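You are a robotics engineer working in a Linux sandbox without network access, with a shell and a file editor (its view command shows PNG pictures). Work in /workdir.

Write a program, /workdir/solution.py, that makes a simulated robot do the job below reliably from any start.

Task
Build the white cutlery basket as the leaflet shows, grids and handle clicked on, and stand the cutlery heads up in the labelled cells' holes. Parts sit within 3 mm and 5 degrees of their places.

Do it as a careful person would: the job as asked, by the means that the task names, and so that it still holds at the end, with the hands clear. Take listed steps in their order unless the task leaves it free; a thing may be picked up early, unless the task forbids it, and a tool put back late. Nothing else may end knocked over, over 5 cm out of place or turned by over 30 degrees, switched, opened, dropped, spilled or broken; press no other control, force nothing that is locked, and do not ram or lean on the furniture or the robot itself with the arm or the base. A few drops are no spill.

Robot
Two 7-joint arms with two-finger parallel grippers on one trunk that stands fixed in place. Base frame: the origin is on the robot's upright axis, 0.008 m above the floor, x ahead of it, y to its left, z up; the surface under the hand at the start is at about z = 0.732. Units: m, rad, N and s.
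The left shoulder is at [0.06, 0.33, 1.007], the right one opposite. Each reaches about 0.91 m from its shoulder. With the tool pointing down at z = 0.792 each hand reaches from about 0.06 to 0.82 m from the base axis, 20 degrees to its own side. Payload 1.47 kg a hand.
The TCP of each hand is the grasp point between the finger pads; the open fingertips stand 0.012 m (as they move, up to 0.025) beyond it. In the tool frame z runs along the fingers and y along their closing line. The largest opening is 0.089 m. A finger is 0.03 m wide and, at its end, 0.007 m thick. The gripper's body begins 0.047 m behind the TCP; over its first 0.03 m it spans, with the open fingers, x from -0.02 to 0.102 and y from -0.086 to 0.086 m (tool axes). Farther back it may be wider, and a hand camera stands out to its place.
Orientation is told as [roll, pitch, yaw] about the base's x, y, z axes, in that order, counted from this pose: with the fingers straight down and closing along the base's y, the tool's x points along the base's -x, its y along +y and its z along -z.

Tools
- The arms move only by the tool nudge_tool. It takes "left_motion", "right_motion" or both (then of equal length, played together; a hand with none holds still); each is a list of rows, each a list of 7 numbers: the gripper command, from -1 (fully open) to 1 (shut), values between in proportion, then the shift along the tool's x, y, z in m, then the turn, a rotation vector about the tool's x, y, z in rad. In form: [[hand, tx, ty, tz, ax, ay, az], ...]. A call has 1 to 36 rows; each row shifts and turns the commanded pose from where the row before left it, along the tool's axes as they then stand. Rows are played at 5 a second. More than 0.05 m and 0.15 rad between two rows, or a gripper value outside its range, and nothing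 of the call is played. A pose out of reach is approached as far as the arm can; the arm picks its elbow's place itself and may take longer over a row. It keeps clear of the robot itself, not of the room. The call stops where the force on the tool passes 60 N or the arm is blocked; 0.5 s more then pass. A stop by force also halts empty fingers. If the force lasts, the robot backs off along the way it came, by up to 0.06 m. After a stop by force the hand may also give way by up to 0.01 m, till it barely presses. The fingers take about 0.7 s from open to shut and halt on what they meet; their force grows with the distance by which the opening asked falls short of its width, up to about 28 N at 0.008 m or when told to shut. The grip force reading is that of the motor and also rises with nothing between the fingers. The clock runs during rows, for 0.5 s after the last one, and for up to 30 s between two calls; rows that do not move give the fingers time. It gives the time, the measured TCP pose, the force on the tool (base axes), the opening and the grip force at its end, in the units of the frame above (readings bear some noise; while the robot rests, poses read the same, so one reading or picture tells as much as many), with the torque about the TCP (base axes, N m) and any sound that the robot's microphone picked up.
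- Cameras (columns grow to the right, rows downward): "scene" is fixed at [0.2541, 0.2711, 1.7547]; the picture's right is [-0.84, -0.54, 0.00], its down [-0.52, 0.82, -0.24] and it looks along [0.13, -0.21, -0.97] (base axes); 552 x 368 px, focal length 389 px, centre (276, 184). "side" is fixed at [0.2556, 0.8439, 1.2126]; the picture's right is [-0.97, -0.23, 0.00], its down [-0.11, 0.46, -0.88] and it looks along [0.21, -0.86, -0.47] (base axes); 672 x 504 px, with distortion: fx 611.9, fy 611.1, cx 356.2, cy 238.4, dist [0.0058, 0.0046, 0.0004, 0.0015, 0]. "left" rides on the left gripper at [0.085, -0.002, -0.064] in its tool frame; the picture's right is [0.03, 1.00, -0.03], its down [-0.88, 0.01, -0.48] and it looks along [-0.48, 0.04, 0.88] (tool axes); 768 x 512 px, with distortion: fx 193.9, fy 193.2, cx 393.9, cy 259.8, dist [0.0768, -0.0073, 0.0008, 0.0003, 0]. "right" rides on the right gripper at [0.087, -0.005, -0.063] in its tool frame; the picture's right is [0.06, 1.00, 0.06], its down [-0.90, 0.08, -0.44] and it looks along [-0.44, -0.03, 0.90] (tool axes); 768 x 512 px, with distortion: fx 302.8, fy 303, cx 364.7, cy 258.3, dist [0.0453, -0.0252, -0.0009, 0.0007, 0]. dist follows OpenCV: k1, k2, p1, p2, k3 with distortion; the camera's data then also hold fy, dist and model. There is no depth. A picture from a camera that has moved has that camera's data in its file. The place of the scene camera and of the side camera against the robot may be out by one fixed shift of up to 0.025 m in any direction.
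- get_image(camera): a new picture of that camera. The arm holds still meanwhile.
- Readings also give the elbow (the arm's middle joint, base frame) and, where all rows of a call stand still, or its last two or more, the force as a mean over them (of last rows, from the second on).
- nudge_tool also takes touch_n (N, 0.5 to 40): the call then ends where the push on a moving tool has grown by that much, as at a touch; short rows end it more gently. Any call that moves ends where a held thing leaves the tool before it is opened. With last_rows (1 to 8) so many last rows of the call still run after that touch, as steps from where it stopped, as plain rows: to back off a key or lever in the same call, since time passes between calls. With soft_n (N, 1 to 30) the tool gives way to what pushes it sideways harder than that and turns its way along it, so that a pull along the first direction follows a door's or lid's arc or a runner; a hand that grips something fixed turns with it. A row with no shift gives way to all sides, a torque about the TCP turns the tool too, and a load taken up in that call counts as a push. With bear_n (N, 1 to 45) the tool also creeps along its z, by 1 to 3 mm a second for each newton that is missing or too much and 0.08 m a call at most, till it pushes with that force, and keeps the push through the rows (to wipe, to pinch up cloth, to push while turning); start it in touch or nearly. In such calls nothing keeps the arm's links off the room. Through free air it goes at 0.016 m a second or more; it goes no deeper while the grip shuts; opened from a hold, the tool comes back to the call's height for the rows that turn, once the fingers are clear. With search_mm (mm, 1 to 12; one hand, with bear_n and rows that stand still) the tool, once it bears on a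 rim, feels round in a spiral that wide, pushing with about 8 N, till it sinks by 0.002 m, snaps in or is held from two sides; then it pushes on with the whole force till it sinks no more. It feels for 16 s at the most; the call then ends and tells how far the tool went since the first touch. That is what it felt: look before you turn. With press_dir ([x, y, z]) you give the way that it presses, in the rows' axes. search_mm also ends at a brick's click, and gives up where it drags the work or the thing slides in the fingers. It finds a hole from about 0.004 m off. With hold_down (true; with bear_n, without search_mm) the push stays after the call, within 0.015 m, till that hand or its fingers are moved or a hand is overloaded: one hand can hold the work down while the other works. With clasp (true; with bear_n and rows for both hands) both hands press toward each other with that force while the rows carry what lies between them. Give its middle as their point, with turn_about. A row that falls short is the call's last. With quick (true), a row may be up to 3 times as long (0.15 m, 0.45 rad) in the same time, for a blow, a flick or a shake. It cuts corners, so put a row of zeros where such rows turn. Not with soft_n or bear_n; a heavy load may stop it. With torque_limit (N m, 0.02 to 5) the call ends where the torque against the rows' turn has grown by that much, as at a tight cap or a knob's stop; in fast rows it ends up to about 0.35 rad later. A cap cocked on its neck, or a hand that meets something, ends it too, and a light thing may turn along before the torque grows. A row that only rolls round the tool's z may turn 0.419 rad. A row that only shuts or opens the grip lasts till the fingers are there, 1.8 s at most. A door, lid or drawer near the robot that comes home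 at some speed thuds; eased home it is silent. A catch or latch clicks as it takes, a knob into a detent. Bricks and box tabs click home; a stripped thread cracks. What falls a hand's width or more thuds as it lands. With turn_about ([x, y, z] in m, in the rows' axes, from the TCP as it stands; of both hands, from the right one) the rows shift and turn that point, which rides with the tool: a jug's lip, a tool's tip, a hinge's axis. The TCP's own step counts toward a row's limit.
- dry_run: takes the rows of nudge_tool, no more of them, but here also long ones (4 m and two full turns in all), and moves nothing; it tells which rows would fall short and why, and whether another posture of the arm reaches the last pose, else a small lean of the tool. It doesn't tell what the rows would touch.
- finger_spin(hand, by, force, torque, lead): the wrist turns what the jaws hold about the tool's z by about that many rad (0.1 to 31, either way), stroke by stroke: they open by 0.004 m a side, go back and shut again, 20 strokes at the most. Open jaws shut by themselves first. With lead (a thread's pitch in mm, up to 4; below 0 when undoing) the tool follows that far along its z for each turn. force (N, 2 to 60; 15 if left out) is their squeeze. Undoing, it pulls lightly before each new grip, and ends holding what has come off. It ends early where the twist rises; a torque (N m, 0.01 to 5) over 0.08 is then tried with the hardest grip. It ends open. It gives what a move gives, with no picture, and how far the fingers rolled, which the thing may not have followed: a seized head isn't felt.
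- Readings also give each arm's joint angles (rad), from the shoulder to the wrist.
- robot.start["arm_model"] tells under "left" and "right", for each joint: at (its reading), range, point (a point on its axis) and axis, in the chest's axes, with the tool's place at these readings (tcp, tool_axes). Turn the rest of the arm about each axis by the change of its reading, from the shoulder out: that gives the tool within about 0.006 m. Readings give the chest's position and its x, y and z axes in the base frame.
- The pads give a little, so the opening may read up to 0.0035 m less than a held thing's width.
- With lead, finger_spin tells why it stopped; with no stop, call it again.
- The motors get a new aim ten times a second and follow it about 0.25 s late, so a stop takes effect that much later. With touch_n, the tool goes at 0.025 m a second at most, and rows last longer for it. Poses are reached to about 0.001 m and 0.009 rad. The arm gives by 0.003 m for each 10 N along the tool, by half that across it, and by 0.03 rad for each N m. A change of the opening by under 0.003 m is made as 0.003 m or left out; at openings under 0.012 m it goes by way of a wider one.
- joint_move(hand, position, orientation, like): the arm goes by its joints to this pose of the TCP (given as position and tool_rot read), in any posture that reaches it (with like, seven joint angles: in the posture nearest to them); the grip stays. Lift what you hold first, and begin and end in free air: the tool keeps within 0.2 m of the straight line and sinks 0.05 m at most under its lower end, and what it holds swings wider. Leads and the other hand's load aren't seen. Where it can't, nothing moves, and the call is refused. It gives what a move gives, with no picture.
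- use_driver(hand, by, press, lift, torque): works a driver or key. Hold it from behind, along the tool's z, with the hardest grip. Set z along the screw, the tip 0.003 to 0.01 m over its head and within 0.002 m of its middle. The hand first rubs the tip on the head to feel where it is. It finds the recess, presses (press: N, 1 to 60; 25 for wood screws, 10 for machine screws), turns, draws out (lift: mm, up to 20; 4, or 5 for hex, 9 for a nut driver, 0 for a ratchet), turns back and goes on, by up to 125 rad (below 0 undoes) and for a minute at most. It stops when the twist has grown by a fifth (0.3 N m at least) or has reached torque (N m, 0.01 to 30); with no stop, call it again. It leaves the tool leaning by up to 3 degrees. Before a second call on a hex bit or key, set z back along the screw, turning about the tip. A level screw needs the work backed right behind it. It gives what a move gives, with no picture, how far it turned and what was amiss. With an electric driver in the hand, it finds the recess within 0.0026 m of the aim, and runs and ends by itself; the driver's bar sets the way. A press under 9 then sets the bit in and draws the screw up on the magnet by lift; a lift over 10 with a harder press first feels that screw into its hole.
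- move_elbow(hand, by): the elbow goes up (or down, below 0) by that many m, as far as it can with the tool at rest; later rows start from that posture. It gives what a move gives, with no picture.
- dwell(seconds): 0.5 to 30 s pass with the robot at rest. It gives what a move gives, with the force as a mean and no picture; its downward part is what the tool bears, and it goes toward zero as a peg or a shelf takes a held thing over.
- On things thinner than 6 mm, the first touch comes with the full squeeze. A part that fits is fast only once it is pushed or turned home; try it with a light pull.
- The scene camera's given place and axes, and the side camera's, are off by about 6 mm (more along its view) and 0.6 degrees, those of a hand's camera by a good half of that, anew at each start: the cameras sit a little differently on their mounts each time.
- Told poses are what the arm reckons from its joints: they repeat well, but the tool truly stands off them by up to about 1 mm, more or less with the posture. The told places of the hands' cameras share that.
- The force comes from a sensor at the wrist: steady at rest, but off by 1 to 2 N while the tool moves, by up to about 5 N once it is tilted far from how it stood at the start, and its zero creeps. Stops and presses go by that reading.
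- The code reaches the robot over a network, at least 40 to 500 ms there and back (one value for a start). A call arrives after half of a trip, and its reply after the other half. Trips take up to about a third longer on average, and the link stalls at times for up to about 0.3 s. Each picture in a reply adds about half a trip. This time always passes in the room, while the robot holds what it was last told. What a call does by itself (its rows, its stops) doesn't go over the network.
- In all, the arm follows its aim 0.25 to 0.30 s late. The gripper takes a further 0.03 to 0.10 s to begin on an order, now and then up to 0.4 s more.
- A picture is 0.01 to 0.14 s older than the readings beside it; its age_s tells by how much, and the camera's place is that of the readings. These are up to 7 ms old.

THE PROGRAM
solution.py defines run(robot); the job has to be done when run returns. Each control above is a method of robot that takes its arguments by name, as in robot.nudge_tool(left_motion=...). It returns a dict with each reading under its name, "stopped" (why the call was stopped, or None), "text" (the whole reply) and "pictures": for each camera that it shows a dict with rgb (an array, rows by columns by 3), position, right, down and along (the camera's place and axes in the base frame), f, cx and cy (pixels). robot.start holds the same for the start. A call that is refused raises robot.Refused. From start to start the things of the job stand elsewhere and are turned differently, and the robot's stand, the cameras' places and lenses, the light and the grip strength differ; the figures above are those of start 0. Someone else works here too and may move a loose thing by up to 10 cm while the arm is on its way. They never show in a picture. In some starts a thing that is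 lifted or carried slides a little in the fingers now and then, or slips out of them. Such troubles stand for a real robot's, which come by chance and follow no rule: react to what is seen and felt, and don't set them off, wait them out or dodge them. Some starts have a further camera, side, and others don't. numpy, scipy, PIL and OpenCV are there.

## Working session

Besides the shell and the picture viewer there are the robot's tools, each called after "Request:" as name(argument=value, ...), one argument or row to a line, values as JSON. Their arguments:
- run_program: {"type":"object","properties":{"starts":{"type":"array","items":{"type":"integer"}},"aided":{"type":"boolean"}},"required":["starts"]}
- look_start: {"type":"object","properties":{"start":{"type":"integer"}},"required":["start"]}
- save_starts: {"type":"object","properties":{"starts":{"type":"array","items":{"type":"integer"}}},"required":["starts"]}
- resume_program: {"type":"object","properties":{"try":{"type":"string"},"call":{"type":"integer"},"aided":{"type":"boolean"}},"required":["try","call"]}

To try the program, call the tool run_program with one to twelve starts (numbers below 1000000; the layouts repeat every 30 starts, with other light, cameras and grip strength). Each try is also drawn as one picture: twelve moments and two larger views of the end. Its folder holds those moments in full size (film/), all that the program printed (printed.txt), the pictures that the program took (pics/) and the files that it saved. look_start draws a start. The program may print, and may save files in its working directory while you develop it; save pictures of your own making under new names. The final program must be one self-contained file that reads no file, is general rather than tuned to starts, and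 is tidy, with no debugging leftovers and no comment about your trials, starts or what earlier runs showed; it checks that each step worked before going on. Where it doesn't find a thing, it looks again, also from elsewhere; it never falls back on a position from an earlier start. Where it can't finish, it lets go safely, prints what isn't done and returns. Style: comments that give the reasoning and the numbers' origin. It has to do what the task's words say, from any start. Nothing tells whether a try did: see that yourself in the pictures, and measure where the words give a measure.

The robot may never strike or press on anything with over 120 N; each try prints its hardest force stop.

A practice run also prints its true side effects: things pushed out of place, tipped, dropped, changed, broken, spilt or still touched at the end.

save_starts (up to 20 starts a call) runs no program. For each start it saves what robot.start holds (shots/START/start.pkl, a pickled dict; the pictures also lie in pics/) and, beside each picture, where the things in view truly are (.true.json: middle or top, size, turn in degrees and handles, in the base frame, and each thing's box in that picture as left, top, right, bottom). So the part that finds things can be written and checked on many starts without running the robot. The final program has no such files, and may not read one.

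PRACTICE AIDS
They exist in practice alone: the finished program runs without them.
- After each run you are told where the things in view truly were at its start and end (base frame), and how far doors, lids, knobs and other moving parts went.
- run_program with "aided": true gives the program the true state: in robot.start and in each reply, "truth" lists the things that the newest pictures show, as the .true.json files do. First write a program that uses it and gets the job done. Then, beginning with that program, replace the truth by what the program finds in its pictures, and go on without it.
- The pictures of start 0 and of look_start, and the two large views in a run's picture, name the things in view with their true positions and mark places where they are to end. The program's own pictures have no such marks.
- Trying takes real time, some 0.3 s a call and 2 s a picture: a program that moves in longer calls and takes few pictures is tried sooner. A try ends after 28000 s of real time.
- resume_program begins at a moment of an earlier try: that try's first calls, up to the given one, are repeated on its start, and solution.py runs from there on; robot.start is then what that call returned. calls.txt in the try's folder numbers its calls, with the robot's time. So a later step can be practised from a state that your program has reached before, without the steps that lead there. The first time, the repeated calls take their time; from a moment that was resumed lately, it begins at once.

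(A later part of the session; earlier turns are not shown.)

```bash
cd /workdir && cat src/f_scene.py src/g_arm.py
```

```text
# ----------------------------------------------------------------------------------------------
# The scene: where the basket and the parts are
# ----------------------------------------------------------------------------------------------

# The right pose of a part puts 0.7 or more of its edge points on edges, a wrong one under 0.5.
FOUND = 0.6


class Part:
    def __init__(self, kind, T):
        self.kind, self.T, self.seated = kind, T, False

    @property
    def middle(self):
        return apply(self.T, self.kind.middle)

    def bodies(self, T=None):
        return [(shape, self.T if T is None else T) for shape in (self.kind.shape, self.kind.head) if shape]


class Hull:
    """Cells of space, each with the share of the pictures that show a given colour there."""

    CELL = 0.003

    def __init__(self, scene, views):
        self.scene, self.views = scene, views
        self.frame, self.cells = scene.basket @ shift(-0.26, -0.55, -0.014), (142, 376, 45)
        self.points = apply(self.frame, lattice(*map(np.arange, self.cells)) * self.CELL)
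        self.pixels, self.cluttered, self.filled = [], [], None
        table = [(Shape().box((-30, 0, -12), (390, 1150, 1)), scene.basket)]
        for view in views:
            seen = apply(inv(view.T), self.points).astype(np.float32)
            uv = view.pixels(seen).round().astype(np.int32)
            pixels = np.where(view.holds(uv), uv[:, 1] * view.rgb.shape[1] + uv[:, 0], -1)
            depths = view.depths(scene.bodies())
            deepest = np.minimum(depths, 0.75 * self.CELL * view.focal[0])  # or its pixels are too coarse
            self.pixels.append(np.where(seen[:, 2] < deepest.flat[pixels], pixels, -1))
            self.cluttered.append(((cv2.erode(depths, np.ones((5, 5))) < 1) | (view.depths(table) == 1)).ravel())

    def fill(self, colour):
        """Take in a colour, except in and next to the things that are known already."""
        votes, voters = 0, 0
        for view, pixels, cluttered in zip(self.views, self.pixels, self.cluttered):
            if colour in ("grey", "yellow"):  # like shaded white and like wood: only a bare top sets them off
                pixels = np.where(cluttered[pixels], -1, pixels)
            like = likeness(cv2.GaussianBlur(view.rgb, (0, 0), 0.7) * view.camera.gain, colour, view.camera)
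            like = cv2.morphologyEx(like, cv2.MORPH_CLOSE, np.ones((5, 5)))  # over slits and meshes
            votes, voters = votes + np.append(like, np.float32(0))[pixels], voters + (pixels >= 0)
        self.filled = (votes / np.maximum(voters, 2.5)) ** 2
        cells = np.flatnonzero(self.filled > 0.2)
        for shape, T in self.scene.bodies():
            self.filled[cells[shape.distance(apply(inv(T), self.points[cells])) < self.CELL]] = 0.2

    def at(self, points):
        index = np.moveaxis(apply(inv(self.frame), points) / self.CELL + 0.5, -1, 0).astype(int)
        return self.filled[np.ravel_multi_index(index, self.cells, mode="clip")]

    def guesses(self, kind):
        """Poses in which the part lies within the colour and its surroundings do not, best first.

        Most trials stand as the part was laid out; the others lie on another face or are tilted
        anyhow, as a part that fell may be. Standing as laid out and resting on the top both count.
        """
        def score(places, axes):
            core, halo, corners = (places[:, None] + (p - kind.middle) @ axes.transpose(0, 2, 1) for p in probes)
            return (self.at(core).mean(1) - 0.9 * self.at(halo).mean(1) + 0.1 * ramp(axes[:, 2] @ kind.laid[2], 0.95, 1)
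                    + 0.2 * ramp(abs(self.scene.over_top(corners).min(1)), 0.015, 0))

        random, seeds = np.random.default_rng(0), self.points[self.filled > 0.35]
        if len(seeds) < 20:
            return []
        boxes = kind.shape.boxes
        inside = np.vstack([c + (h + 0.4 * r - MM) * random.uniform(-1, 1, (60 // len(boxes), 3)) for c, h, r in boxes])
        outside = random.choice(kind.shape.skin, 4000) + random.normal(0, 0.008, (4000, 3))
        probes = (inside, outside[abs(kind.shape.distance(outside) - 0.008) < 0.002][:80],
                  np.vstack([c + (h + r) * lattice(*[(-1, 1)] * 3) for c, h, r in boxes]))
        axes = np.concatenate([np.tile(kind.laid, (20000, 1, 1)), Rotation.from_quat(random.normal(size=(8000, 4))).as_matrix(),
                               np.tile(Rotation.create_group("O").as_matrix(), (500, 1, 1))])
        places, axes = random.choice(seeds, len(axes)), rot(random.uniform(0, 2 * np.pi, (len(axes), 1)) * EZ) @ axes
        # Only the best trial in each 15 mm square goes on, so that no single part crowds out the rest.
        scores = score(places, axes)
        order = np.argsort(-scores)
        best = order[np.sort(np.unique(places[order, :2] // 0.015, axis=0, return_index=True)[1])[:120]]
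        places, axes, scores = places[best], axes[best], scores[best]
        for size in np.geomspace(1, 0.15, 300):
            tried = (places + random.normal(0, 0.004 * size, places.shape),
                     rot(random.normal(0, size * np.array([0.06, 0.06, 0.15]), places.shape)) @ axes)
            tried += (score(*tried),)
            better = tried[2] > scores
            places[better], axes[better], scores[better] = (values[better] for values in tried)
        return [pose(places[i], axes[i]) @ pose(-kind.middle) for i in np.argsort(-scores) if scores[i] > 0.25]


class Scene:
    def __init__(self, basket, scale):
        self.basket, self.unit = basket, scale * MM
        self.shape, self.holders, self.kinds = basket_shape(scale), board_shape(scale), kit(scale)
        self.parts, self.lost, self.sure = [], [], True

    def lose(self, part):
        """Forget where a part is, but for a place to start looking."""
        if part in self.parts:
            self.parts.remove(part)
            self.lost.append(part.middle * [1, 1, 0] + EZ * self.basket[2, 3])

    def point(self, points):
        """Points given in drawing mm and the basket's axes."""
        return apply(self.basket, np.array(points) * self.unit)

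    def bodies(self, *without):
        return [(self.shape, self.basket), (self.holders, self.basket),
                *(body for part in self.parts if part not in without for body in part.bodies())]

    def over_top(self, points):
        """Heights over the board or, beside it, over the table."""
        x, y, z = np.moveaxis(apply(inv(self.basket), points), -1, 0)
        depth, length, height = BOARD * self.unit
        return z + height * ((abs(x - BOARD_X * self.unit) > depth / 2 + 0.002) | (abs(y) > length / 2 + 0.002))

    def move_basket(self, T):
        for part in self.parts:
            if part.seated:
                part.T = T @ inv(self.basket) @ part.T
        self.basket = T

    def register(self, views, reaches=(4, 2, 1.2), slide=0.002):
        """Find the basket anew, for the board slides easily, and make the pictures agree on it.

        Returns the counts of fitting and of showing edge points. Clicked-on parts count as basket.
        """
        def moves(x):
            slid = self.basket @ pose(x[:3], rot(EZ * x[3])) @ inv(self.basket)
            return slid, [view.tool @ nudged(off) @ inv(view.tool) for view, off in zip(views, x[4:].reshape(-1, 6))]

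        def placing(x):
            slid, offs = moves(x)
            return [inv(off @ view.T) @ slid @ T for view, off in zip(views, offs) for _, T, _ in anchors]

        fast = [part for part in self.parts if part.seated and part.kind.snaps]
        covers = [body for part in self.parts for body in part.bodies()]
        covers += [(part.kind.shape, part.T @ shift(d, d, -MM)) for part in fast for d in (-MM, MM)]  # flush with the rim
        anchors = [(self.shape, self.basket, covers)] + [(part.kind.shape, part.T, self.bodies(part)) for part in fast]
        x, counts = fit_edges([(view, shape, others) for view in views for shape, _, others in anchors],
                              placing, [slide, slide, 0.0003, 3 * slide] + len(views) * TOOL_ERROR, reaches)
        if share(counts) > FOUND:
            slid, offs = moves(x)
            self.move_basket(slid @ self.basket)
            for view, off in zip(views, offs):
                view.told = off @ view.told
        return counts

    def learn_colours(self, views):
        """White is taken from the shaded inside of the basket's top band, which never glares."""
        band = self.point(lattice((-22.5, 22.5), range(-115, 116, 5), (74, 77)))
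        board = self.point(lattice(range(-180, 100, 14), range(-360, 361, 14), [0]))
        table = self.point(lattice(range(-180, 100, 14), (-440, -410, 410, 440), [-BOARD[2]]))
        for camera in {view.camera for view in views}:
            own = [view for view in views if view.camera is camera]
            white = np.median(sample(own, band, self.bodies()), axis=0)
            camera.gain *= white.mean() / white
            camera.wood, camera.table = (np.median(sample(own, p, self.bodies()), axis=0) for p in (board, table))

    def read_labels(self, views):
        """Each kind of cutlery's cell (y in drawing mm): its label has the colour of its handle."""
        def shown(kind, y):
            label = self.point(lattice([-RIM[0] / 2], np.arange(y - 25, y + 25), range(69, 78, 2)))
            return sum(likeness(view.colours(view.project(label)[None]), kind.shape.colour, view.camera)[0]
                       @ view.shows(label, self.bodies()) for view in views)

        cutlery = [kind for kind in self.kinds if kind.head]
        scores = {(kind, y): shown(kind, y) for kind in cutlery for y in (CELL_Y, 0, -CELL_Y)}
        return max((list(zip(cutlery, cells)) for cells in itertools.permutations((CELL_Y, 0, -CELL_Y))),
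                   key=lambda pairs: sum(scores[pair] for pair in pairs))

    def fit_head(self, kind, T, views, others, rolls):
        """Roll a piece of cutlery about its round handle till its head's outline fits."""
        fits = [fit_pose(kind.head, T @ turn(EZ, roll), views, others, (3, 1.5, 1),
                         (0.002, 0.0005, 0.001, 0.002, 0.002, 0.3), shift(z=ROD * self.unit)) for roll in rolls]
        head, counts = max(fits, key=lambda fit: fit[1][:, 0].sum() * share(fit[1]))
        across = T[:3, :3].T @ head[:3, 0]
        return T @ turn(EZ, np.arctan2(across[1], across[0])), share(counts)

    def fit_part(self, kind, T, views, reaches, others):
        T, counts = fit_pose(kind.shape, T, views, others, reaches, [0.005] * 3 + [0.1] * 3, pose(kind.middle))
        return T, share(counts)

    def sharpen(self, kind, T, views, others):
        """From a rough pose to an exact one and its share of fitting edges, by the six best pictures."""
        seen = [view.shows(apply(T, kind.shape.skin[::5]), others).mean() * view.focal[0]
                / norm(view.T[:3, 3] - apply(T, kind.middle)) for view in views]
        views = [views[i] for i in np.argsort(seen)[-6:]]
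        T, quality = self.fit_part(kind, T, views, (8, 4, 2), others)
        if quality < 0.6 * FOUND:
            return T, quality
        # End over end, a grid or a round handle has almost the same outline, and edges a few mm
        # apart are easily taken for each other: so start afresh from there while that fits better.
        flip = about(kind.middle, turn(EY, np.pi))
        if kind.head:
            ways = [way @ turn(EZ, np.arctan2(way[2, 1], way[2, 0])) for way in (T, T @ flip)]
            return max((self.fit_head(kind, way, views, others, (0, 0.6, -0.6)) for way in ways),
                       key=lambda fit: fit[1])[0], quality
        for _ in range(3):
            up = np.round(T[2, :3])
            heights = kind.shape.skin @ up
            level = T @ about(kind.shape.skin[heights > heights.max() - MM].mean(0), turn(np.cross(up, T[2, :3]), 1))
            ways = [T, T @ flip, level] + [level @ pose(0.0035 * way) for way in (EY, -EY, EZ, -EZ)]
            before = quality
            T, quality = max((self.fit_part(kind, way, views, (4, 2, 1.5), others) for way in ways),
                             key=lambda fit: fit[1] + 0.02 * fit[0][2, 2])
            if quality < before + 0.03:
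                break
        return T, quality

    def is_taken(self, kind, T):
        """Whether a part in this pose would share its room with a thing already known, or with the top."""
        core = apply(T, 0.8 * kind.shape.skin + 0.2 * kind.middle)
        inside = [shape.distance(apply(inv(place), core)) < (2 * MM if shape.colour else 0) for shape, place in self.bodies()]
        return np.any([*inside, self.over_top(core) < -2 * MM], axis=0).mean() > 0.2

    def search(self, views, wanted):
        """Look for the wanted numbers of parts ({kind: count}) on and around the board."""
        hull = Hull(self, views)
        for kind, count in wanted.items():
            while count and (found := self._search_kind(hull, kind, count)):
                count -= found  # one part may have hidden its neighbour, so look again without it

    def _search_kind(self, hull, kind, count):
        hull.fill(kind.shape.colour)
        found, missed = 0, []
        for guess in hull.guesses(kind):
            if found == count or len(missed) > 25:
                break
            if self.is_taken(kind, guess) or any(kind.offset(guess, T) < 0.008 for T in missed):
                continue
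            T, quality = self.sharpen(kind, guess, hull.views, self.bodies())
            if quality > FOUND and not self.is_taken(kind, T):
                self.parts.append(Part(kind, T))
                found += 1
            else:
                missed.append(guess)
        return found


# ----------------------------------------------------------------------------------------------
# Driving one arm
# ----------------------------------------------------------------------------------------------

ZERO_AXES = np.diag([-1.0, 1.0, -1.0])  # the tool's axes at roll = pitch = yaw = 0


class Arm:
    """One arm with its hand camera and the part that it holds (`held` is its pose in tool axes).

    Rows count from the commanded pose, not from the measured one, so that is kept in `aim`.
    """

    def __init__(self, robot, name):
        self.robot, self.name = robot, name
        self.linkage = Linkage(robot.start["arm_model"][name], np.array(robot.start["chest position"]))
        self.camera = Camera()
        self.part = self.held = self.width = None
        self.heard_snap = self.parking = False
        self._note(robot.start)
        self.aim, self.asked_gap = self.tool, self.gap
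        self.mount = inv(self.tool) @ told_place(robot.start["pictures"][name])

    def _note(self, reply):
        def reading(key):
            return np.array(reply[f"{self.name}_{key}"], float)

        axes = Rotation.from_euler("xyz", reading("tool_rot")).as_matrix() @ ZERO_AXES
        self.tool, self.joints = pose(reading("position"), axes), reading("joint angles")
        self.force, self.gap = reading("ft_force"), float(reading("finger_gap"))
        self.heard_snap |= any(sound in str(reply.get("heard")) for sound in ("snap", "click"))
        if self.part:
            self.part.T = self.tool @ self.held

    def _check_load(self):
        # The pads give by under 1 mm on these parts; on nothing, they go on shutting.
        if self.part and self.gap < self.width - 0.0025:
            name, self.part = self.part.kind.name, None
            raise Trouble(f"the {name} left the {self.name} hand")

    def bodies(self, T=None):
        """The hand and its load as (shape, pose) pairs, with the tool at T or where it is."""
        T = self.tool if T is None else T
        return [(hand_shape(self.gap), T), *(self.part.bodies(T @ self.held) if self.part else ())]

    def move(self, *path, speed=0.2, **options):
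        """Go along straight lines through the poses; False if the call was stopped.

        Rows are played at 5 a second; the speed also holds for the wrist, 0.3 m behind the TCP.
        Two still rows at the end give a mean force.
        """
        poses = []
        for A, B in zip([self.aim, *path], path):
            distance, angle = apart(A, B)
            count = max(1, int(np.ceil(max(distance, 0.3 * angle) * 5 / speed)))
            poses += [between(A, B, (i + 1) / count) for i in range(count)]
        poses += 2 * poses[-1:]
        return all(self._play(poses[first:first + 36], options) for first in range(0, len(poses), 36))

    def _play(self, poses, options):
        """One call. The robot takes rows to four decimals, so each row makes up for the rounding so far."""
        command, rows, aims = float(np.clip(1 - 2 * self.asked_gap / WIDEST, -1, 1)), [], [self.aim]
        for T in poses:
            step = inv(aims[-1]) @ T
            rows.append(np.round([*step[:3, 3], *rotvec(step)], 4).tolist())
            aims.append(aims[-1] @ nudged(rows[-1]))
        reply = self.robot.nudge_tool(**{f"{self.name}_motion": [[command, *row] for row in rows]}, **options)
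        self._note(reply)
        self.aim = self.tool if reply["stopped"] else aims[-1]
        if "on the row's line" in (reply["stopped"] or ""):
            self.aim = min((between(A, B, s) for A, B in itertools.pairwise(aims) for s in np.linspace(0, 1, 21)),
                           key=lambda T: apart(T, self.tool) @ np.array([1, 0.1]))
        self._check_load()
        return not reply["stopped"]

    def feel(self, *path, force=4.0, speed=0.025):
        """Move until a touch; the force reading is off by up to 2 N on the way."""
        return self.move(*path, speed=speed, touch_n=force)

    def press(self, point, lowest, free):
        """Push down till a snap is heard, and return how low the point (in tool axes) got.

        `free` is the force reading before the touch. At long reach the arm gives by up to 1 mm a
        newton, partly sideways, which would tip the basket. So each step steers the point back over
        its place and yields to the side force.
        """
        start = apply(self.tool, point)
        for _ in range(20):
            here, push = apply(self.tool, point), self.force - free
            if self.heard_snap or here[2] < lowest or push[2] > 25:
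                break
            aside = (start - here + 0.15 * MM * push) * [1, 1, 0]
            self.move(pose(aside - 3 * MM * EZ) @ self.aim, speed=0.015)
        # Push fits take up to 42 N. An arm left pushing that hard counts as blocked, so the rest is
        # done in strokes that come back within the call.
        give = (self.aim - self.tool)[:3, 3] / max(push[2], 25)
        for force in (35, 42, 50):
            if not self.heard_snap and apply(self.tool, point)[2] > lowest and (self.force - free)[2] > 15:
                self.move(*3 * [pose(give * (force - push[2])) @ self.aim], self.aim, speed=0.02)
        self.move(self.tool, speed=0.03)
        return apply(self.tool, point)[2]

    def set_gap(self, gap):
        if gap != self.asked_gap:
            self.asked_gap = gap
            self.move(self.aim, self.aim)

    def swing(self, T, joints, splits=2):
        """Go to T by the joints, ending in this posture; False if the robot finds no way."""
        # The robot takes no way that bows out by 0.2 m or sags by 0.05 m, so such a one is split.
        halfway = (self.joints + joints) / 2
        middle = self.linkage.forward(halfway)[0][0]
        bow, sag = apart(middle, between(self.tool, T, 0.5))[0], min(self.tool[2, 3], T[2, 3]) - middle[2, 3]
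        if splits and (bow > 0.13 or sag > 0.03):
            return self.swing(middle, halfway, splits - 1) and self.swing(T, joints, splits - 1)
        with warnings.catch_warnings(action="ignore"):  # a level tool has no unique angles; any will do
            angles = Rotation.from_matrix(T[:3, :3] @ ZERO_AXES).as_euler("xyz")
        try:
            reply = self.robot.joint_move(hand=self.name, position=T[:3, 3].tolist(),
                                          orientation=angles.tolist(), like=joints.tolist())
        except self.robot.Refused:
            return False
        self._note(self.robot.dwell(seconds=0.5))
        self.aim = self.tool if reply["stopped"] else T
        self._check_load()
        return not reply["stopped"]
```

```bash
cd /workdir && cat src/h_rig.py src/i_plan.py
```

```text
# ----------------------------------------------------------------------------------------------
# Moving both arms among the things
# ----------------------------------------------------------------------------------------------

TRAVEL_HEIGHT = 0.115  # over the board: above any loose part, wherever it may have been put
SIGHT_LEAN = 0.305     # the cameras' freest line of sight is this far from the fingers' direction

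Stance = collections.namedtuple("Stance", "T joints cost")


def cheapest(options, complete):
    """The best of (cost, option) pairs. complete(option) is slow and gives None or (more cost, result)."""
    best_cost, best, in_vain = np.inf, None, 0
    for cost, option in sorted(options, key=lambda pair: pair[0]):
        if cost >= best_cost - 0.3 - 0.03 * in_vain:  # the longer the search, the more it has to promise
            break
        found, in_vain = complete(option), in_vain + 1
        if found and cost + found[0] < best_cost:
            best_cost, best, in_vain = cost + found[0], found[1], 0
    return best


class Space:
    """Clearance from the room, from (shape, pose) pairs and from arms given as (arm, joints)."""

    def __init__(self, scene, bodies, arms=()):
        self.scene = scene
        self.points = np.vstack([np.full((1, 3), 9.0)] + [apply(T, shape.skin) for shape, T in bodies])
        self.radii = np.zeros(len(self.points))
        for arm, joints in arms:
            _, balls, radii = arm.linkage.forward(joints)
            self.points, self.radii = np.vstack([self.points, balls[0]]), np.append(self.radii, radii)

    def room(self, points):
        """Distance from the top, the wall beyond the table's right end and the leaflet behind the board."""
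        if not self.scene:
            return points[..., 1] + 0.49
        x, y, z = np.moveaxis(apply(inv(self.scene.basket), points), -1, 0)
        leaflet = np.maximum(0.8 * (0.16 + 0.72 * z - x), np.maximum(abs(y) - 0.3, z - 0.27))
        return np.minimum(self.scene.over_top(points), np.minimum(y + 0.63, leaflet))

    def gap(self, bodies):
        gaps = []
        for shape, T in bodies:
            points = apply(inv(T), self.points)
            near = np.all((points > shape.skin.min(0) - 0.1) & (points < shape.skin.max(0) + 0.1), axis=1)
            gaps += [np.min(shape.distance(points[near]) - self.radii[near], initial=0.1),
                     self.room(apply(T, shape.skin)).min()]
        return min(gaps)

    def link_gap(self, arm, joints):
        _, (balls,), radii = arm.linkage.forward(joints)
        return min((norm(balls[:, None] - self.points) - self.radii - radii[:, None]).min(),
                   (self.room(balls) - radii).min())

    def stance(self, arm, T, near=None):
        """The best free posture that reaches T, or the one that follows on from `near`; else None."""
        linkage = arm.linkage
        q = linkage.inverse(T)
        if not len(q):
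            return None
        _, balls, radii = linkage.forward(q)
        room = (self.room(balls) - radii).min(1)
        slack = np.minimum(q - linkage.low, linkage.high - q).min(1)
        # Best is an untwisted arm with its elbow up and bent, off the wall and off its joint limits.
        cost = (0.5 * abs(q[:, 2]) + 5 * (q[:, 5] < 0) + 2 * ramp(balls[:, 0, 2] - linkage.shoulder[2], 0.1, -0.05)
                + 2 * ramp(room, 0.05, 0) + 2 * ramp(slack, 0.35, 0.1) + 2 * ramp(q[:, 3], 1.15, 0.6)
                + 2 * (abs(q[:, 0]) > 2))
        order = cost + 0.15 * norm(q - arm.joints) if near is None else norm(q - near) + 0.3 * cost
        for i in np.argsort(order + 99 * (room < 0.005))[:40:8]:
            if self.link_gap(arm, q[i]) > 0.005 and (near is None or abs(q[i] - near).max() < 0.9):
                return Stance(T, q[i], cost[i])
        return None


class Rig:
    """Both arms. Long ways go by the joints, so that the elbows' places are chosen here."""

    def __init__(self, robot):
        self.left, self.right = self.arms = Arm(robot, "left"), Arm(robot, "right")
        self.scene = None

    def other(self, arm):
        return self.right if arm is self.left else self.left

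    def space(self, arm):
        other = self.other(arm)
        things = self.scene.bodies(arm.part) if self.scene else []
        return Space(self.scene, things + other.bodies(), [(other, other.joints)])

    def height(self, arm, T):
        """How high the lowest point of the hand and its load would be over the board."""
        lowest = min(apply(place, shape.skin)[:, 2].min() for shape, place in arm.bodies(T))
        return lowest - self.scene.basket[2, 3] if self.scene else np.inf

    def picture(self, arm):
        picture = arm.robot.get_image(camera=arm.name)["pictures"][arm.name]
        return View(picture, arm.camera, arm.tool, [(hand_shape(a.gap, 2.0, a is not arm), a.tool) for a in self.arms])

    def _ways_out(self, arm, stance, space):
        """Stances in free air that a straight line joins to this one, with their distances."""
        T, ways = stance.T, []
        up = EZ * max(0.0, TRAVEL_HEIGHT - self.height(arm, T))
        home, tight = unit((arm.linkage.shoulder - T[:3, 3]) * [1, 1, 0]), space.gap(arm.bodies(T))
        steps = [0 * EZ] + [d * way for d in (0.04, 0.09, 0.16) for way in (-T[:3, 2], EZ, unit(EZ + home), home)]
        for step in np.unique(np.round(steps, 2), axis=0):
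            out = pose(up + step) @ T
            shares = np.linspace(1, 0, int(norm(up + step) / 0.015) + 1, endpoint=False)
            if all(space.gap(arm.bodies(between(T, out, s))) > min(tight - MM, 0.003 + 0.01 * s) for s in shares):
                way = space.stance(arm, out, stance.joints)
                if way:
                    ways.append(way._replace(cost=norm(step) + 0.02 * way.cost))
        return ways

    def _swing_is_free(self, arm, start, end, space):
        q = np.linspace(start, end, int(abs(end - start).max() / 0.07) + 3)
        return all(self.height(arm, T) > TRAVEL_HEIGHT - 0.008 and space.gap(arm.bodies(T)) > 0.01
                   and space.link_gap(arm, joints) > 0 for T, joints in zip(arm.linkage.forward(q)[0][1:], q[1:]))

    def travel_over(self, arm, stance, has_right_of_way=True):
        """Swing to free air next to the stance, from where a straight line leads to it."""
        space = self.space(arm)
        pairs = itertools.product(self._ways_out(arm, Stance(arm.aim, arm.joints, 0), space),
                                  self._ways_out(arm, stance, space))
        pairs = sorted(pairs, key=lambda pair: pair[0].cost + pair[1].cost)
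        free = (pair for pair in pairs if self._swing_is_free(arm, pair[0].joints, pair[1].joints, space))
        for start, end in itertools.islice(free, 6):
            if apart(arm.aim, start.T)[0] > MM and not arm.move(start.T):
                raise Trouble(f"the {arm.name} hand was stopped on its way up")
            if arm.swing(end.T, end.joints):
                return
        if not has_right_of_way or self.is_parked(self.other(arm)):
            raise Trouble(f"no free way for the {arm.name} hand")
        self.park(self.other(arm))
        self.travel_over(arm, stance)

    def travel(self, arm, stance, has_right_of_way=True):
        self.travel_over(arm, stance, has_right_of_way)
        if apart(arm.aim, stance.T)[0] > MM and not arm.move(stance.T, speed=0.1):
            raise Trouble(f"the {arm.name} hand was stopped on its way in")

    @staticmethod
    def park_pose(arm):
        return hand_pose(arm.linkage.shoulder * [1, 0.9, 1] + [0.33, 0.05, 0.08], 0, SIGHT_LEAN)

    def is_parked(self, arm):
        return arm.parking or apart(arm.tool, self.park_pose(arm))[0] < 0.01

    def park(self, arm):
        stance = self.space(arm).stance(arm, self.park_pose(arm))
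        if not stance:
            raise Trouble(f"no room to park the {arm.name} hand")
        arm.parking = True
        try:
            self.travel(arm, stance)
        finally:
            arm.parking = False

    def vantage(self, arm, points, azimuth, tilt, distance, space, blinds):
        """A stance from which the camera sees the points past the blinds, about as asked.

        The line of sight is tilted from straight down toward the azimuth, which is in the basket's axes.
        """
        def complete(option):
            aside, steeper, farther, heading = option
            swing = rot((tilt + steeper) * rot(EZ * (yaw + azimuth + aside)) @ -EY)
            eye = points.mean(0) + swing @ EZ * distance * farther
            axes = swing @ hand_pose(eye, heading, SIGHT_LEAN)[:3, :3]
            T = pose(eye - axes @ arm.mount[:3, 3], axes)
            if self.height(arm, T) < TRAVEL_HEIGHT or space.gap(arm.bodies(T)) < 0.025:
                return None
            stance = space.stance(arm, T)
            hidden = np.any([s.hides(apply(inv(B), points), apply(inv(B), eye)) for s, B in blinds], axis=0)
            return stance and (0.3 * stance.cost + 3 * np.mean(hidden), stance)

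        yaw = rotvec(self.scene.basket)[2]
        options = itertools.product((0, 0.25, -0.25, 0.5, -0.5, 0.9, -0.9), (0, 0.2, -0.2, 0.4, -0.4, 0.7),
                                    (1, 1.2, 1.5), (0, 0.7, -0.7))
        return cheapest((((abs(a) + abs(s) + 2 * (f - 1) + 0.3 * abs(h)), (a, s, f, h)) for a, s, f, h in options), complete)

    def look(self, arm, points, sights):
        """Pictures of the points along each (azimuth, tilt, distance) that can be had."""
        views = []
        for sight in sights:
            stance = self.vantage(arm, points, *sight, self.space(arm), self.other(arm).bodies())
            if stance:
                with contextlib.suppress(Trouble):
                    self.travel(arm, stance)
                    views.append(self.picture(arm))
        return views


# ----------------------------------------------------------------------------------------------
# Choosing the hand and the grip
# ----------------------------------------------------------------------------------------------

HOVER = 0.014    # a carried part first stops this far over its goal, as it may have slid in the fingers
STANDOFF = 0.04  # this far from its grip the open hand is clear of the part

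# A place and the poses that lead into it, in the basket's axes. A part meets nothing above `mouth`
# and is let go at most `fall` over the place.
Goal = collections.namedtuple("Goal", "place entry mouth fall")
Pick = collections.namedtuple("Pick", "part twin stance way opening")
Put = collections.namedtuple("Put", "goal stance height way")
Plan = collections.namedtuple("Plan", "arm grip pick put")


def raised(T, height):
    return shift(z=height) @ T


def way_out(space, arm, stance, gap):
    """The clearer of two ways for the open hand to come or go, with its clearance and end stance."""
    ways = [(0.0, None, None)]
    for way in (-stance.T[:3, 2], EZ)[:2 if stance.T[2, 2] < -0.3 else 1]:
        poses = [pose(way * d) @ stance.T for d in np.linspace(0, STANDOFF, 4)]
        out = space.stance(arm, poses[-1], stance.joints)
        if out:
            ways.append((min(space.gap([(hand_shape(gap), T)]) for T in poses), way, out))
    return max(ways, key=lambda way: min(way[0], 0.006))


def plan_pick(space, arm, part, twin, grip):
    """The cost and the details of taking the part with this grip, or None."""
    T = part.T @ twin @ grip.T
    stance = space.stance(arm, T)
    if not stance or space.gap([(hand_shape(grip.width), T)]) < 0 or not space.stance(arm, raised(T, 0.12), stance.joints):
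        return None
    for spare, need in ((0.028, 0.006), (0.016, 0.004), (0.01, 0.002), (0.006, 0.0003)):
        clearance, way, out = way_out(space, arm, stance, grip.width + spare)
        if clearance > need:
            return stance.cost + 3 * ramp(need, 0.004, 0), Pick(part, twin, out, way, grip.width + spare)
    return None


def plan_put(space, arm, goal, grip):
    """The cost and the details of bringing a part in this grip to the goal, or None."""
    def is_clear(height):
        return space.gap([(hand_shape(gap), raised(T, height)) for gap in (grip.width, grip.release)]) > 0.5 * MM

    T = space.scene.basket @ goal.place @ grip.T
    hover = space.stance(arm, raised(T, goal.mouth + HOVER))
    if not hover or not is_clear(goal.fall) or not space.stance(arm, raised(hover.T, 0.04), hover.joints):
        return None
    for step in (space.scene.basket @ step @ grip.T for step in goal.entry):
        if space.gap([(hand_shape(grip.width), step)]) < 0 or not space.stance(arm, step, hover.joints):
            return None
    height = min(itertools.takewhile(is_clear, np.arange(0, goal.mouth + HOVER, 0.003)[::-1]), default=np.inf)
    height += 0.003 * (height > 0)  # something is in the way there, so keep a margin
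    low = height <= goal.fall and space.stance(arm, raised(T, height), hover.joints)
    if not low:
        return None
    clearance, way, _ = way_out(space, arm, low, grip.release)
    return (max(hover.cost, low.cost) + 25 * height, Put(goal, hover, height, way)) if clearance > 0 else None


def plan_transfer(rig, parts, goals, failed):
    """The best plan that takes one of the parts to one of the goals; plans like failed ones cost more."""
    def complete(option):
        arm, part, twin, grip = option
        pick = plan_pick(spaces[part], arm, part, twin, grip)
        puts = filter(None, (plan_put(spaces[part], arm, goal, grip) for goal in goals))
        put = pick and min(itertools.islice(puts, 2), key=lambda put: put[0], default=None)
        return put and (pick[0] + put[0], Plan(arm, grip, pick[1], put[1]))

    def cost(arm, part, twin, grip):
        across = ramp(part.middle[1] * np.sign(arm.linkage.shoulder[1]), 0.05, -0.15)
        # The part that is hardest to reach goes first, while the nearest seats are still free.
        handy = ramp(norm(part.middle - arm.linkage.shoulder), 0.68, 0.55) * (part.kind.name == "grid")
        alike = sum(plan.arm is arm and apart(plan.grip.T, grip.T)[1] < 0.15 for plan in failed)
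        return grip.cost + 5 * across + 3 * handy + 1.5 * alike

    spaces = {part: Space(rig.scene, rig.scene.bodies(part)) for part in parts}
    options = [(arm, part, twin, grip) for arm in rig.arms for part in parts for twin in part.kind.twins[::2]
               for grip in part.kind.grips if (part.T @ twin @ grip.T)[2, 2] < 0.15]
    return cheapest(((cost(*option), option) for option in options), complete)


def plan_finish(rig, part, goal):
    """The best (arm, grip, stance over it) for the last touch to a part that is in its seat."""
    def complete(option):
        put = plan_put(space, option[0], goal, option[1])
        return put and (put[0], (*option, put[1].stance))

    space = Space(rig.scene, rig.scene.bodies(part))
    plan = cheapest(((grip.cost, (arm, grip)) for arm in rig.arms for grip in part.kind.finishes), complete)
    if not plan:
        raise Trouble(f"no hand can get at the {part.kind.name} in its seat")
    return plan


def lay_bys(scene, part, rest):
    """Goals on the board's front half with room for the part and the fingers, handiest first."""
    kind, others = part.kind, np.vstack([apply(T, shape.skin) for shape, T in scene.bodies()])
    goals = []
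    for y, yaw in itertools.product(sorted(range(-80, 321, 40), key=abs), np.pi / 2 * np.array([0, 2, 1, 3])):
        T = pose(np.array([-125, y, 0]) * scene.unit, rot(EZ * yaw) @ rest) @ pose(-kind.shape.skin.mean(0))
        T = raised(T, -apply(T, kind.shape.skin)[:, 2].min())
        if all(shape.distance(apply(inv(at), others)).min() > 0.02 for shape, at in part.bodies(scene.basket @ T)):
            goals.append(Goal(T, [], 0.01, 0.007))
    return goals[:12]
```

```bash
cd /workdir && cat src/j_fit.py
```

```text
# ----------------------------------------------------------------------------------------------
# Taking one part to its place
# ----------------------------------------------------------------------------------------------

SEATED = 0.002  # a part counts as home within this height of its seat; the task allows 3 mm
WIDE_SEARCH = (20, 10, 5, 2.5, 1.5), 0.02  # reaches and expected slide for a basket that has been moved
# After a miss, a part is tried this many times its play to the side.
DITHERS = [(0, 0), (0, 0), (0, 1), (0, -1), (1, 0), (-1, 0), (1, 1), (-1, -1), (1, -1), (-1, 1)]


class Transfer:
    """Carries out a plan. One hand works, and the other one's camera watches from the side."""

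    def __init__(self, rig, plan):
        self.rig, self.scene, (self.arm, self.grip, self.pick, self.put) = rig, rig.scene, plan
        self.part, self.kind = self.pick.part, self.pick.part.kind
        self.watcher, self.post = rig.other(self.arm), None

    @property
    def goal(self):
        return self.scene.basket @ self.put.goal.place

    @property
    def height(self):
        return self.part.T[2, 3] - self.goal[2, 3]

    def post_watcher(self):
        """Have the other camera look at the goal, out of the working arm's way."""
        if self.post and apart(self.watcher.tool, self.post.T)[0] < 0.005:
            return
        stances = [Stance(self.arm.tool, self.arm.joints, 0), self.pick.stance, self.put.stance]
        hand, hover = hand_shape(self.grip.width), raised(self.goal, self.put.goal.mouth + HOVER)
        bodies = [(hand, raised(stance.T, up)) for stance in stances for up in (-0.03, 0.03)]
        space = Space(self.scene, self.scene.bodies() + bodies + self.part.bodies(hover),
                      [(self.arm, stance.joints) for stance in stances])
        points = apply(hover, self.kind.shape.skin)
        points = points[points[:, 2] < points[:, 2].min() + 0.02][::3]
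        self.post = self.rig.vantage(self.watcher, points, 1.0 if self.watcher is self.rig.right else -1.0, 0.85, 0.2,
                                     space, self.scene.bodies(self.part) + [(hand, self.put.stance.T)])
        try:
            if not self.post:
                raise Trouble("no place to watch from")
            self.rig.travel(self.watcher, self.post, has_right_of_way=False)
        except Trouble:
            self.rig.park(self.watcher)

    def check_neighbours(self, view):
        """Someone may have put another part where the hand is about to go."""
        for part in self.scene.parts:
            if part is not self.part and not part.seated and norm(part.middle - self.part.middle) < 0.22:
                _, counts = fit_pose(part.kind.shape, part.T, [view], self.scene.bodies(part), (4, 2.5),
                                     [0.002] * 3 + [0.03] * 3, pose(part.kind.middle))
                if counts[0, 1] > 30 and share(counts) < 0.35:
                    self.scene.lose(part)
                    raise Trouble(f"a {part.kind.name} is no longer where it was")

    def fetch(self):
        """Come down to the part in stages, looking again at each, then grip it and lift it clear."""
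        arm, part, pick, views = self.arm, self.part, self.pick, []
        self.rig.travel_over(arm, pick.stance)
        self.post_watcher()
        arm.set_gap(pick.opening)
        for standoff in (STANDOFF, 0, 0):
            views.append(self.rig.picture(arm))
            T, counts = fit_pose(self.kind.shape, part.T, views, self.scene.bodies(part), (4, 2, 1.5),
                                 [0.0005] * 3 + [0.01] * 3, pose(self.kind.middle))
            if counts[-1, 1] > 15 and share(counts[-1]) < 0.4:
                self.scene.lose(part)
                raise Trouble(f"the {self.kind.name} is no longer where it was")
            part.T = T
            if len(views) < 3:
                self.check_neighbours(views[-1])
            T = pose(standoff * pick.way) @ part.T @ pick.twin @ self.grip.T
            if apart(T, arm.aim)[0] > 0.6 * MM and not arm.feel(T):
                self.scene.lose(part)
                raise Trouble(f"the hand met something on its way to the {self.kind.name}")
        arm.set_gap(0)
        if abs(arm.gap - self.grip.width) > 0.0025:
            self.scene.lose(part)
            raise Trouble(f"the fingers shut to {arm.gap / MM:.1f} mm, which is not the {self.kind.name}")
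        arm.part, arm.held, arm.width = part, inv(self.grip.T), self.grip.width
        if not arm.feel(raised(arm.aim, 0.025), force=15):
            raise Trouble(f"the {self.kind.name} did not come free")

    def gauge(self):
        """Measure the part against the basket in both cameras, so that their own errors cancel."""
        def fit(start):
            T, counts = fit_pose(self.kind.shape, self.part.T @ pads @ start @ inv(pads), views, others, (5, 2.5, 1.5, 1),
                                 (0.003, 0.001, 0.003, 0.01, 0.1, 0.01), pads)
            return T, share(counts)

        views, others = [self.rig.picture(arm) for arm in self.rig.arms], self.scene.bodies(self.part)
        counts = self.scene.register(views)
        if counts[:, 1].sum() > 50 and share(counts) < FOUND > share(self.scene.register(views, *WIDE_SEARCH)):
            self.scene.sure = False
            raise Trouble("the basket is no longer where it was")
        # Between flat pads a part can only slide along them and turn about the closing line.
        pads = inv(self.arm.held) @ shift(z=fingertip(self.grip.width) - 0.007)
        T, quality = fit(np.eye(4))
        if quality < 0.75:
            slides = itertools.product((0, 0.008, -0.008), (0, 0.008), (0, 0.15, -0.15, 0.35, -0.35, 0.6, -0.6))
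            T, quality = max((fit(shift(x, 0, z) @ turn(EY, angle)) for x, z, angle in slides), key=lambda fit: fit[1])
        if quality < 0.5:
            raise Trouble(f"the {self.kind.name} is not to be seen in the fingers")
        self.part.T, self.arm.held = T, inv(self.arm.tool) @ T

    def steer(self, T):
        """Bring the part to T. If the arm ends farther from its aim than it should, the rest is added on."""
        arm = self.arm
        for _ in range(2):
            if not arm.feel(T @ inv(arm.held)):
                raise Trouble(f"the {self.kind.name} met something over its place")
            if apart(arm.aim, arm.tool)[0] < 1.3 * MM:
                return
            arm.aim = arm.tool

    def align(self, aside):
        """Hold the part just over the mouth of its place, measuring till little is left to correct."""
        for _ in range(4):
            self.gauge()
            T = raised(self.goal, self.put.goal.mouth + 0.004)
            miss = self.kind.offset(self.part.T, raised(T, self.part.T[2, 3] - T[2, 3]))
            if self.kind.offset(self.arm.held, inv(self.grip.T)) > 0.006:
                self.replan([self.put.goal])
            self.steer(aside @ T)
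            if miss < 1.5 * self.kind.play:
                return

    def replan(self, goals):
        """Plan the rest of the way for the part as it sits in the fingers now."""
        self.grip = self.grip._replace(T=inv(self.arm.held))
        space = Space(self.scene, self.scene.bodies(self.part))
        put = next(filter(None, (plan_put(space, self.arm, goal, self.grip) for goal in goals)), None)
        if not put:
            raise Trouble(f"the {self.kind.name} has slid too far in the fingers")
        self.put = put[1]

    def bring(self):
        self.rig.travel_over(self.arm, self.put.stance)
        self.post_watcher()
        if not self.arm.feel(self.put.stance.T):
            self.arm.move(raised(self.arm.aim, 0.015), speed=0.03)

    def lower(self, height, force, speed):
        return self.arm.feel(raised(self.arm.aim, height - self.height), force=force, speed=speed)

    def insert(self):
        """Feel the part into its place and let go. True if it was felt or heard to go home."""
        arm, goal = self.arm, self.put.goal
        self.bring()
        for dither in DITHERS:
            aside = shift(*np.array(dither) * self.kind.play)
            self.align(aside)
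            free, arm.heard_snap = arm.force, False
            if goal.entry:
                arm.feel(*(aside @ self.scene.basket @ T @ inv(arm.held) for T in goal.entry), force=7, speed=0.02)
            self.lower(max(goal.fall - 0.004, self.put.height), 3, 0.012)
            if self.height < goal.fall + MM:
                break
            arm.move(raised(arm.tool, goal.mouth + 0.005 - self.height), speed=0.03)
        else:
            raise Trouble(f"the {self.kind.name} did not go in")
        home = False
        if self.put.height > 0:
            self.lower(self.put.height, 4, 0.025)
        elif self.kind.snaps:
            self.lower(0, 3, 0.02)
            depth = arm.press(arm.held[:3, 3], self.goal[2, 3] - 0.003, free)
            home = arm.heard_snap and depth < self.goal[2, 3] + SEATED
        else:
            home = not self.lower(-0.003, 4, 0.02) and abs(self.height) < SEATED
        self.let_go()
        return home

    def deliver(self):
        """Insert the part, starting afresh after a mishap as long as it is still in the hand."""
        for _ in range(2):
            try:
                return self.insert()
            except Trouble:
                if not self.arm.part or not self.scene.sure:
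                    raise
                self.arm.feel(raised(self.arm.tool, 0.02), force=10)
        return self.insert()

    def set_down(self):
        self.bring()
        self.lower(-0.02, 2.5, 0.008)
        self.let_go()

    def give_back(self):
        """Free the hand after a mishap: a part that it still holds is laid on the board."""
        arm = self.arm
        for rest in self.kind.rests:
            with contextlib.suppress(Trouble):
                if arm.part:
                    self.replan(lay_bys(self.scene, self.part, rest))
                    self.set_down()
        with contextlib.suppress(Trouble):
            if arm.part:
                arm.feel(raised(arm.aim, -0.015 - self.rig.height(arm, arm.aim)), force=3, speed=0.012)
                self.let_go()
        arm.set_gap(arm.asked_gap or max(arm.gap + 0.006, self.grip.release))
        if self.rig.height(arm, arm.tool) < TRAVEL_HEIGHT:
            arm.feel(pose(-0.02 * arm.tool[:3, 2]) @ arm.tool, force=10)

    def let_go(self):
        arm = self.arm
        arm.part = None
        arm.move(arm.tool)  # takes any push off the part first
        arm.set_gap(self.grip.release)
        if not arm.feel(pose(STANDOFF * self.put.way) @ arm.aim, force=6):
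            raise Trouble(f"the hand caught on the {self.kind.name}")
```

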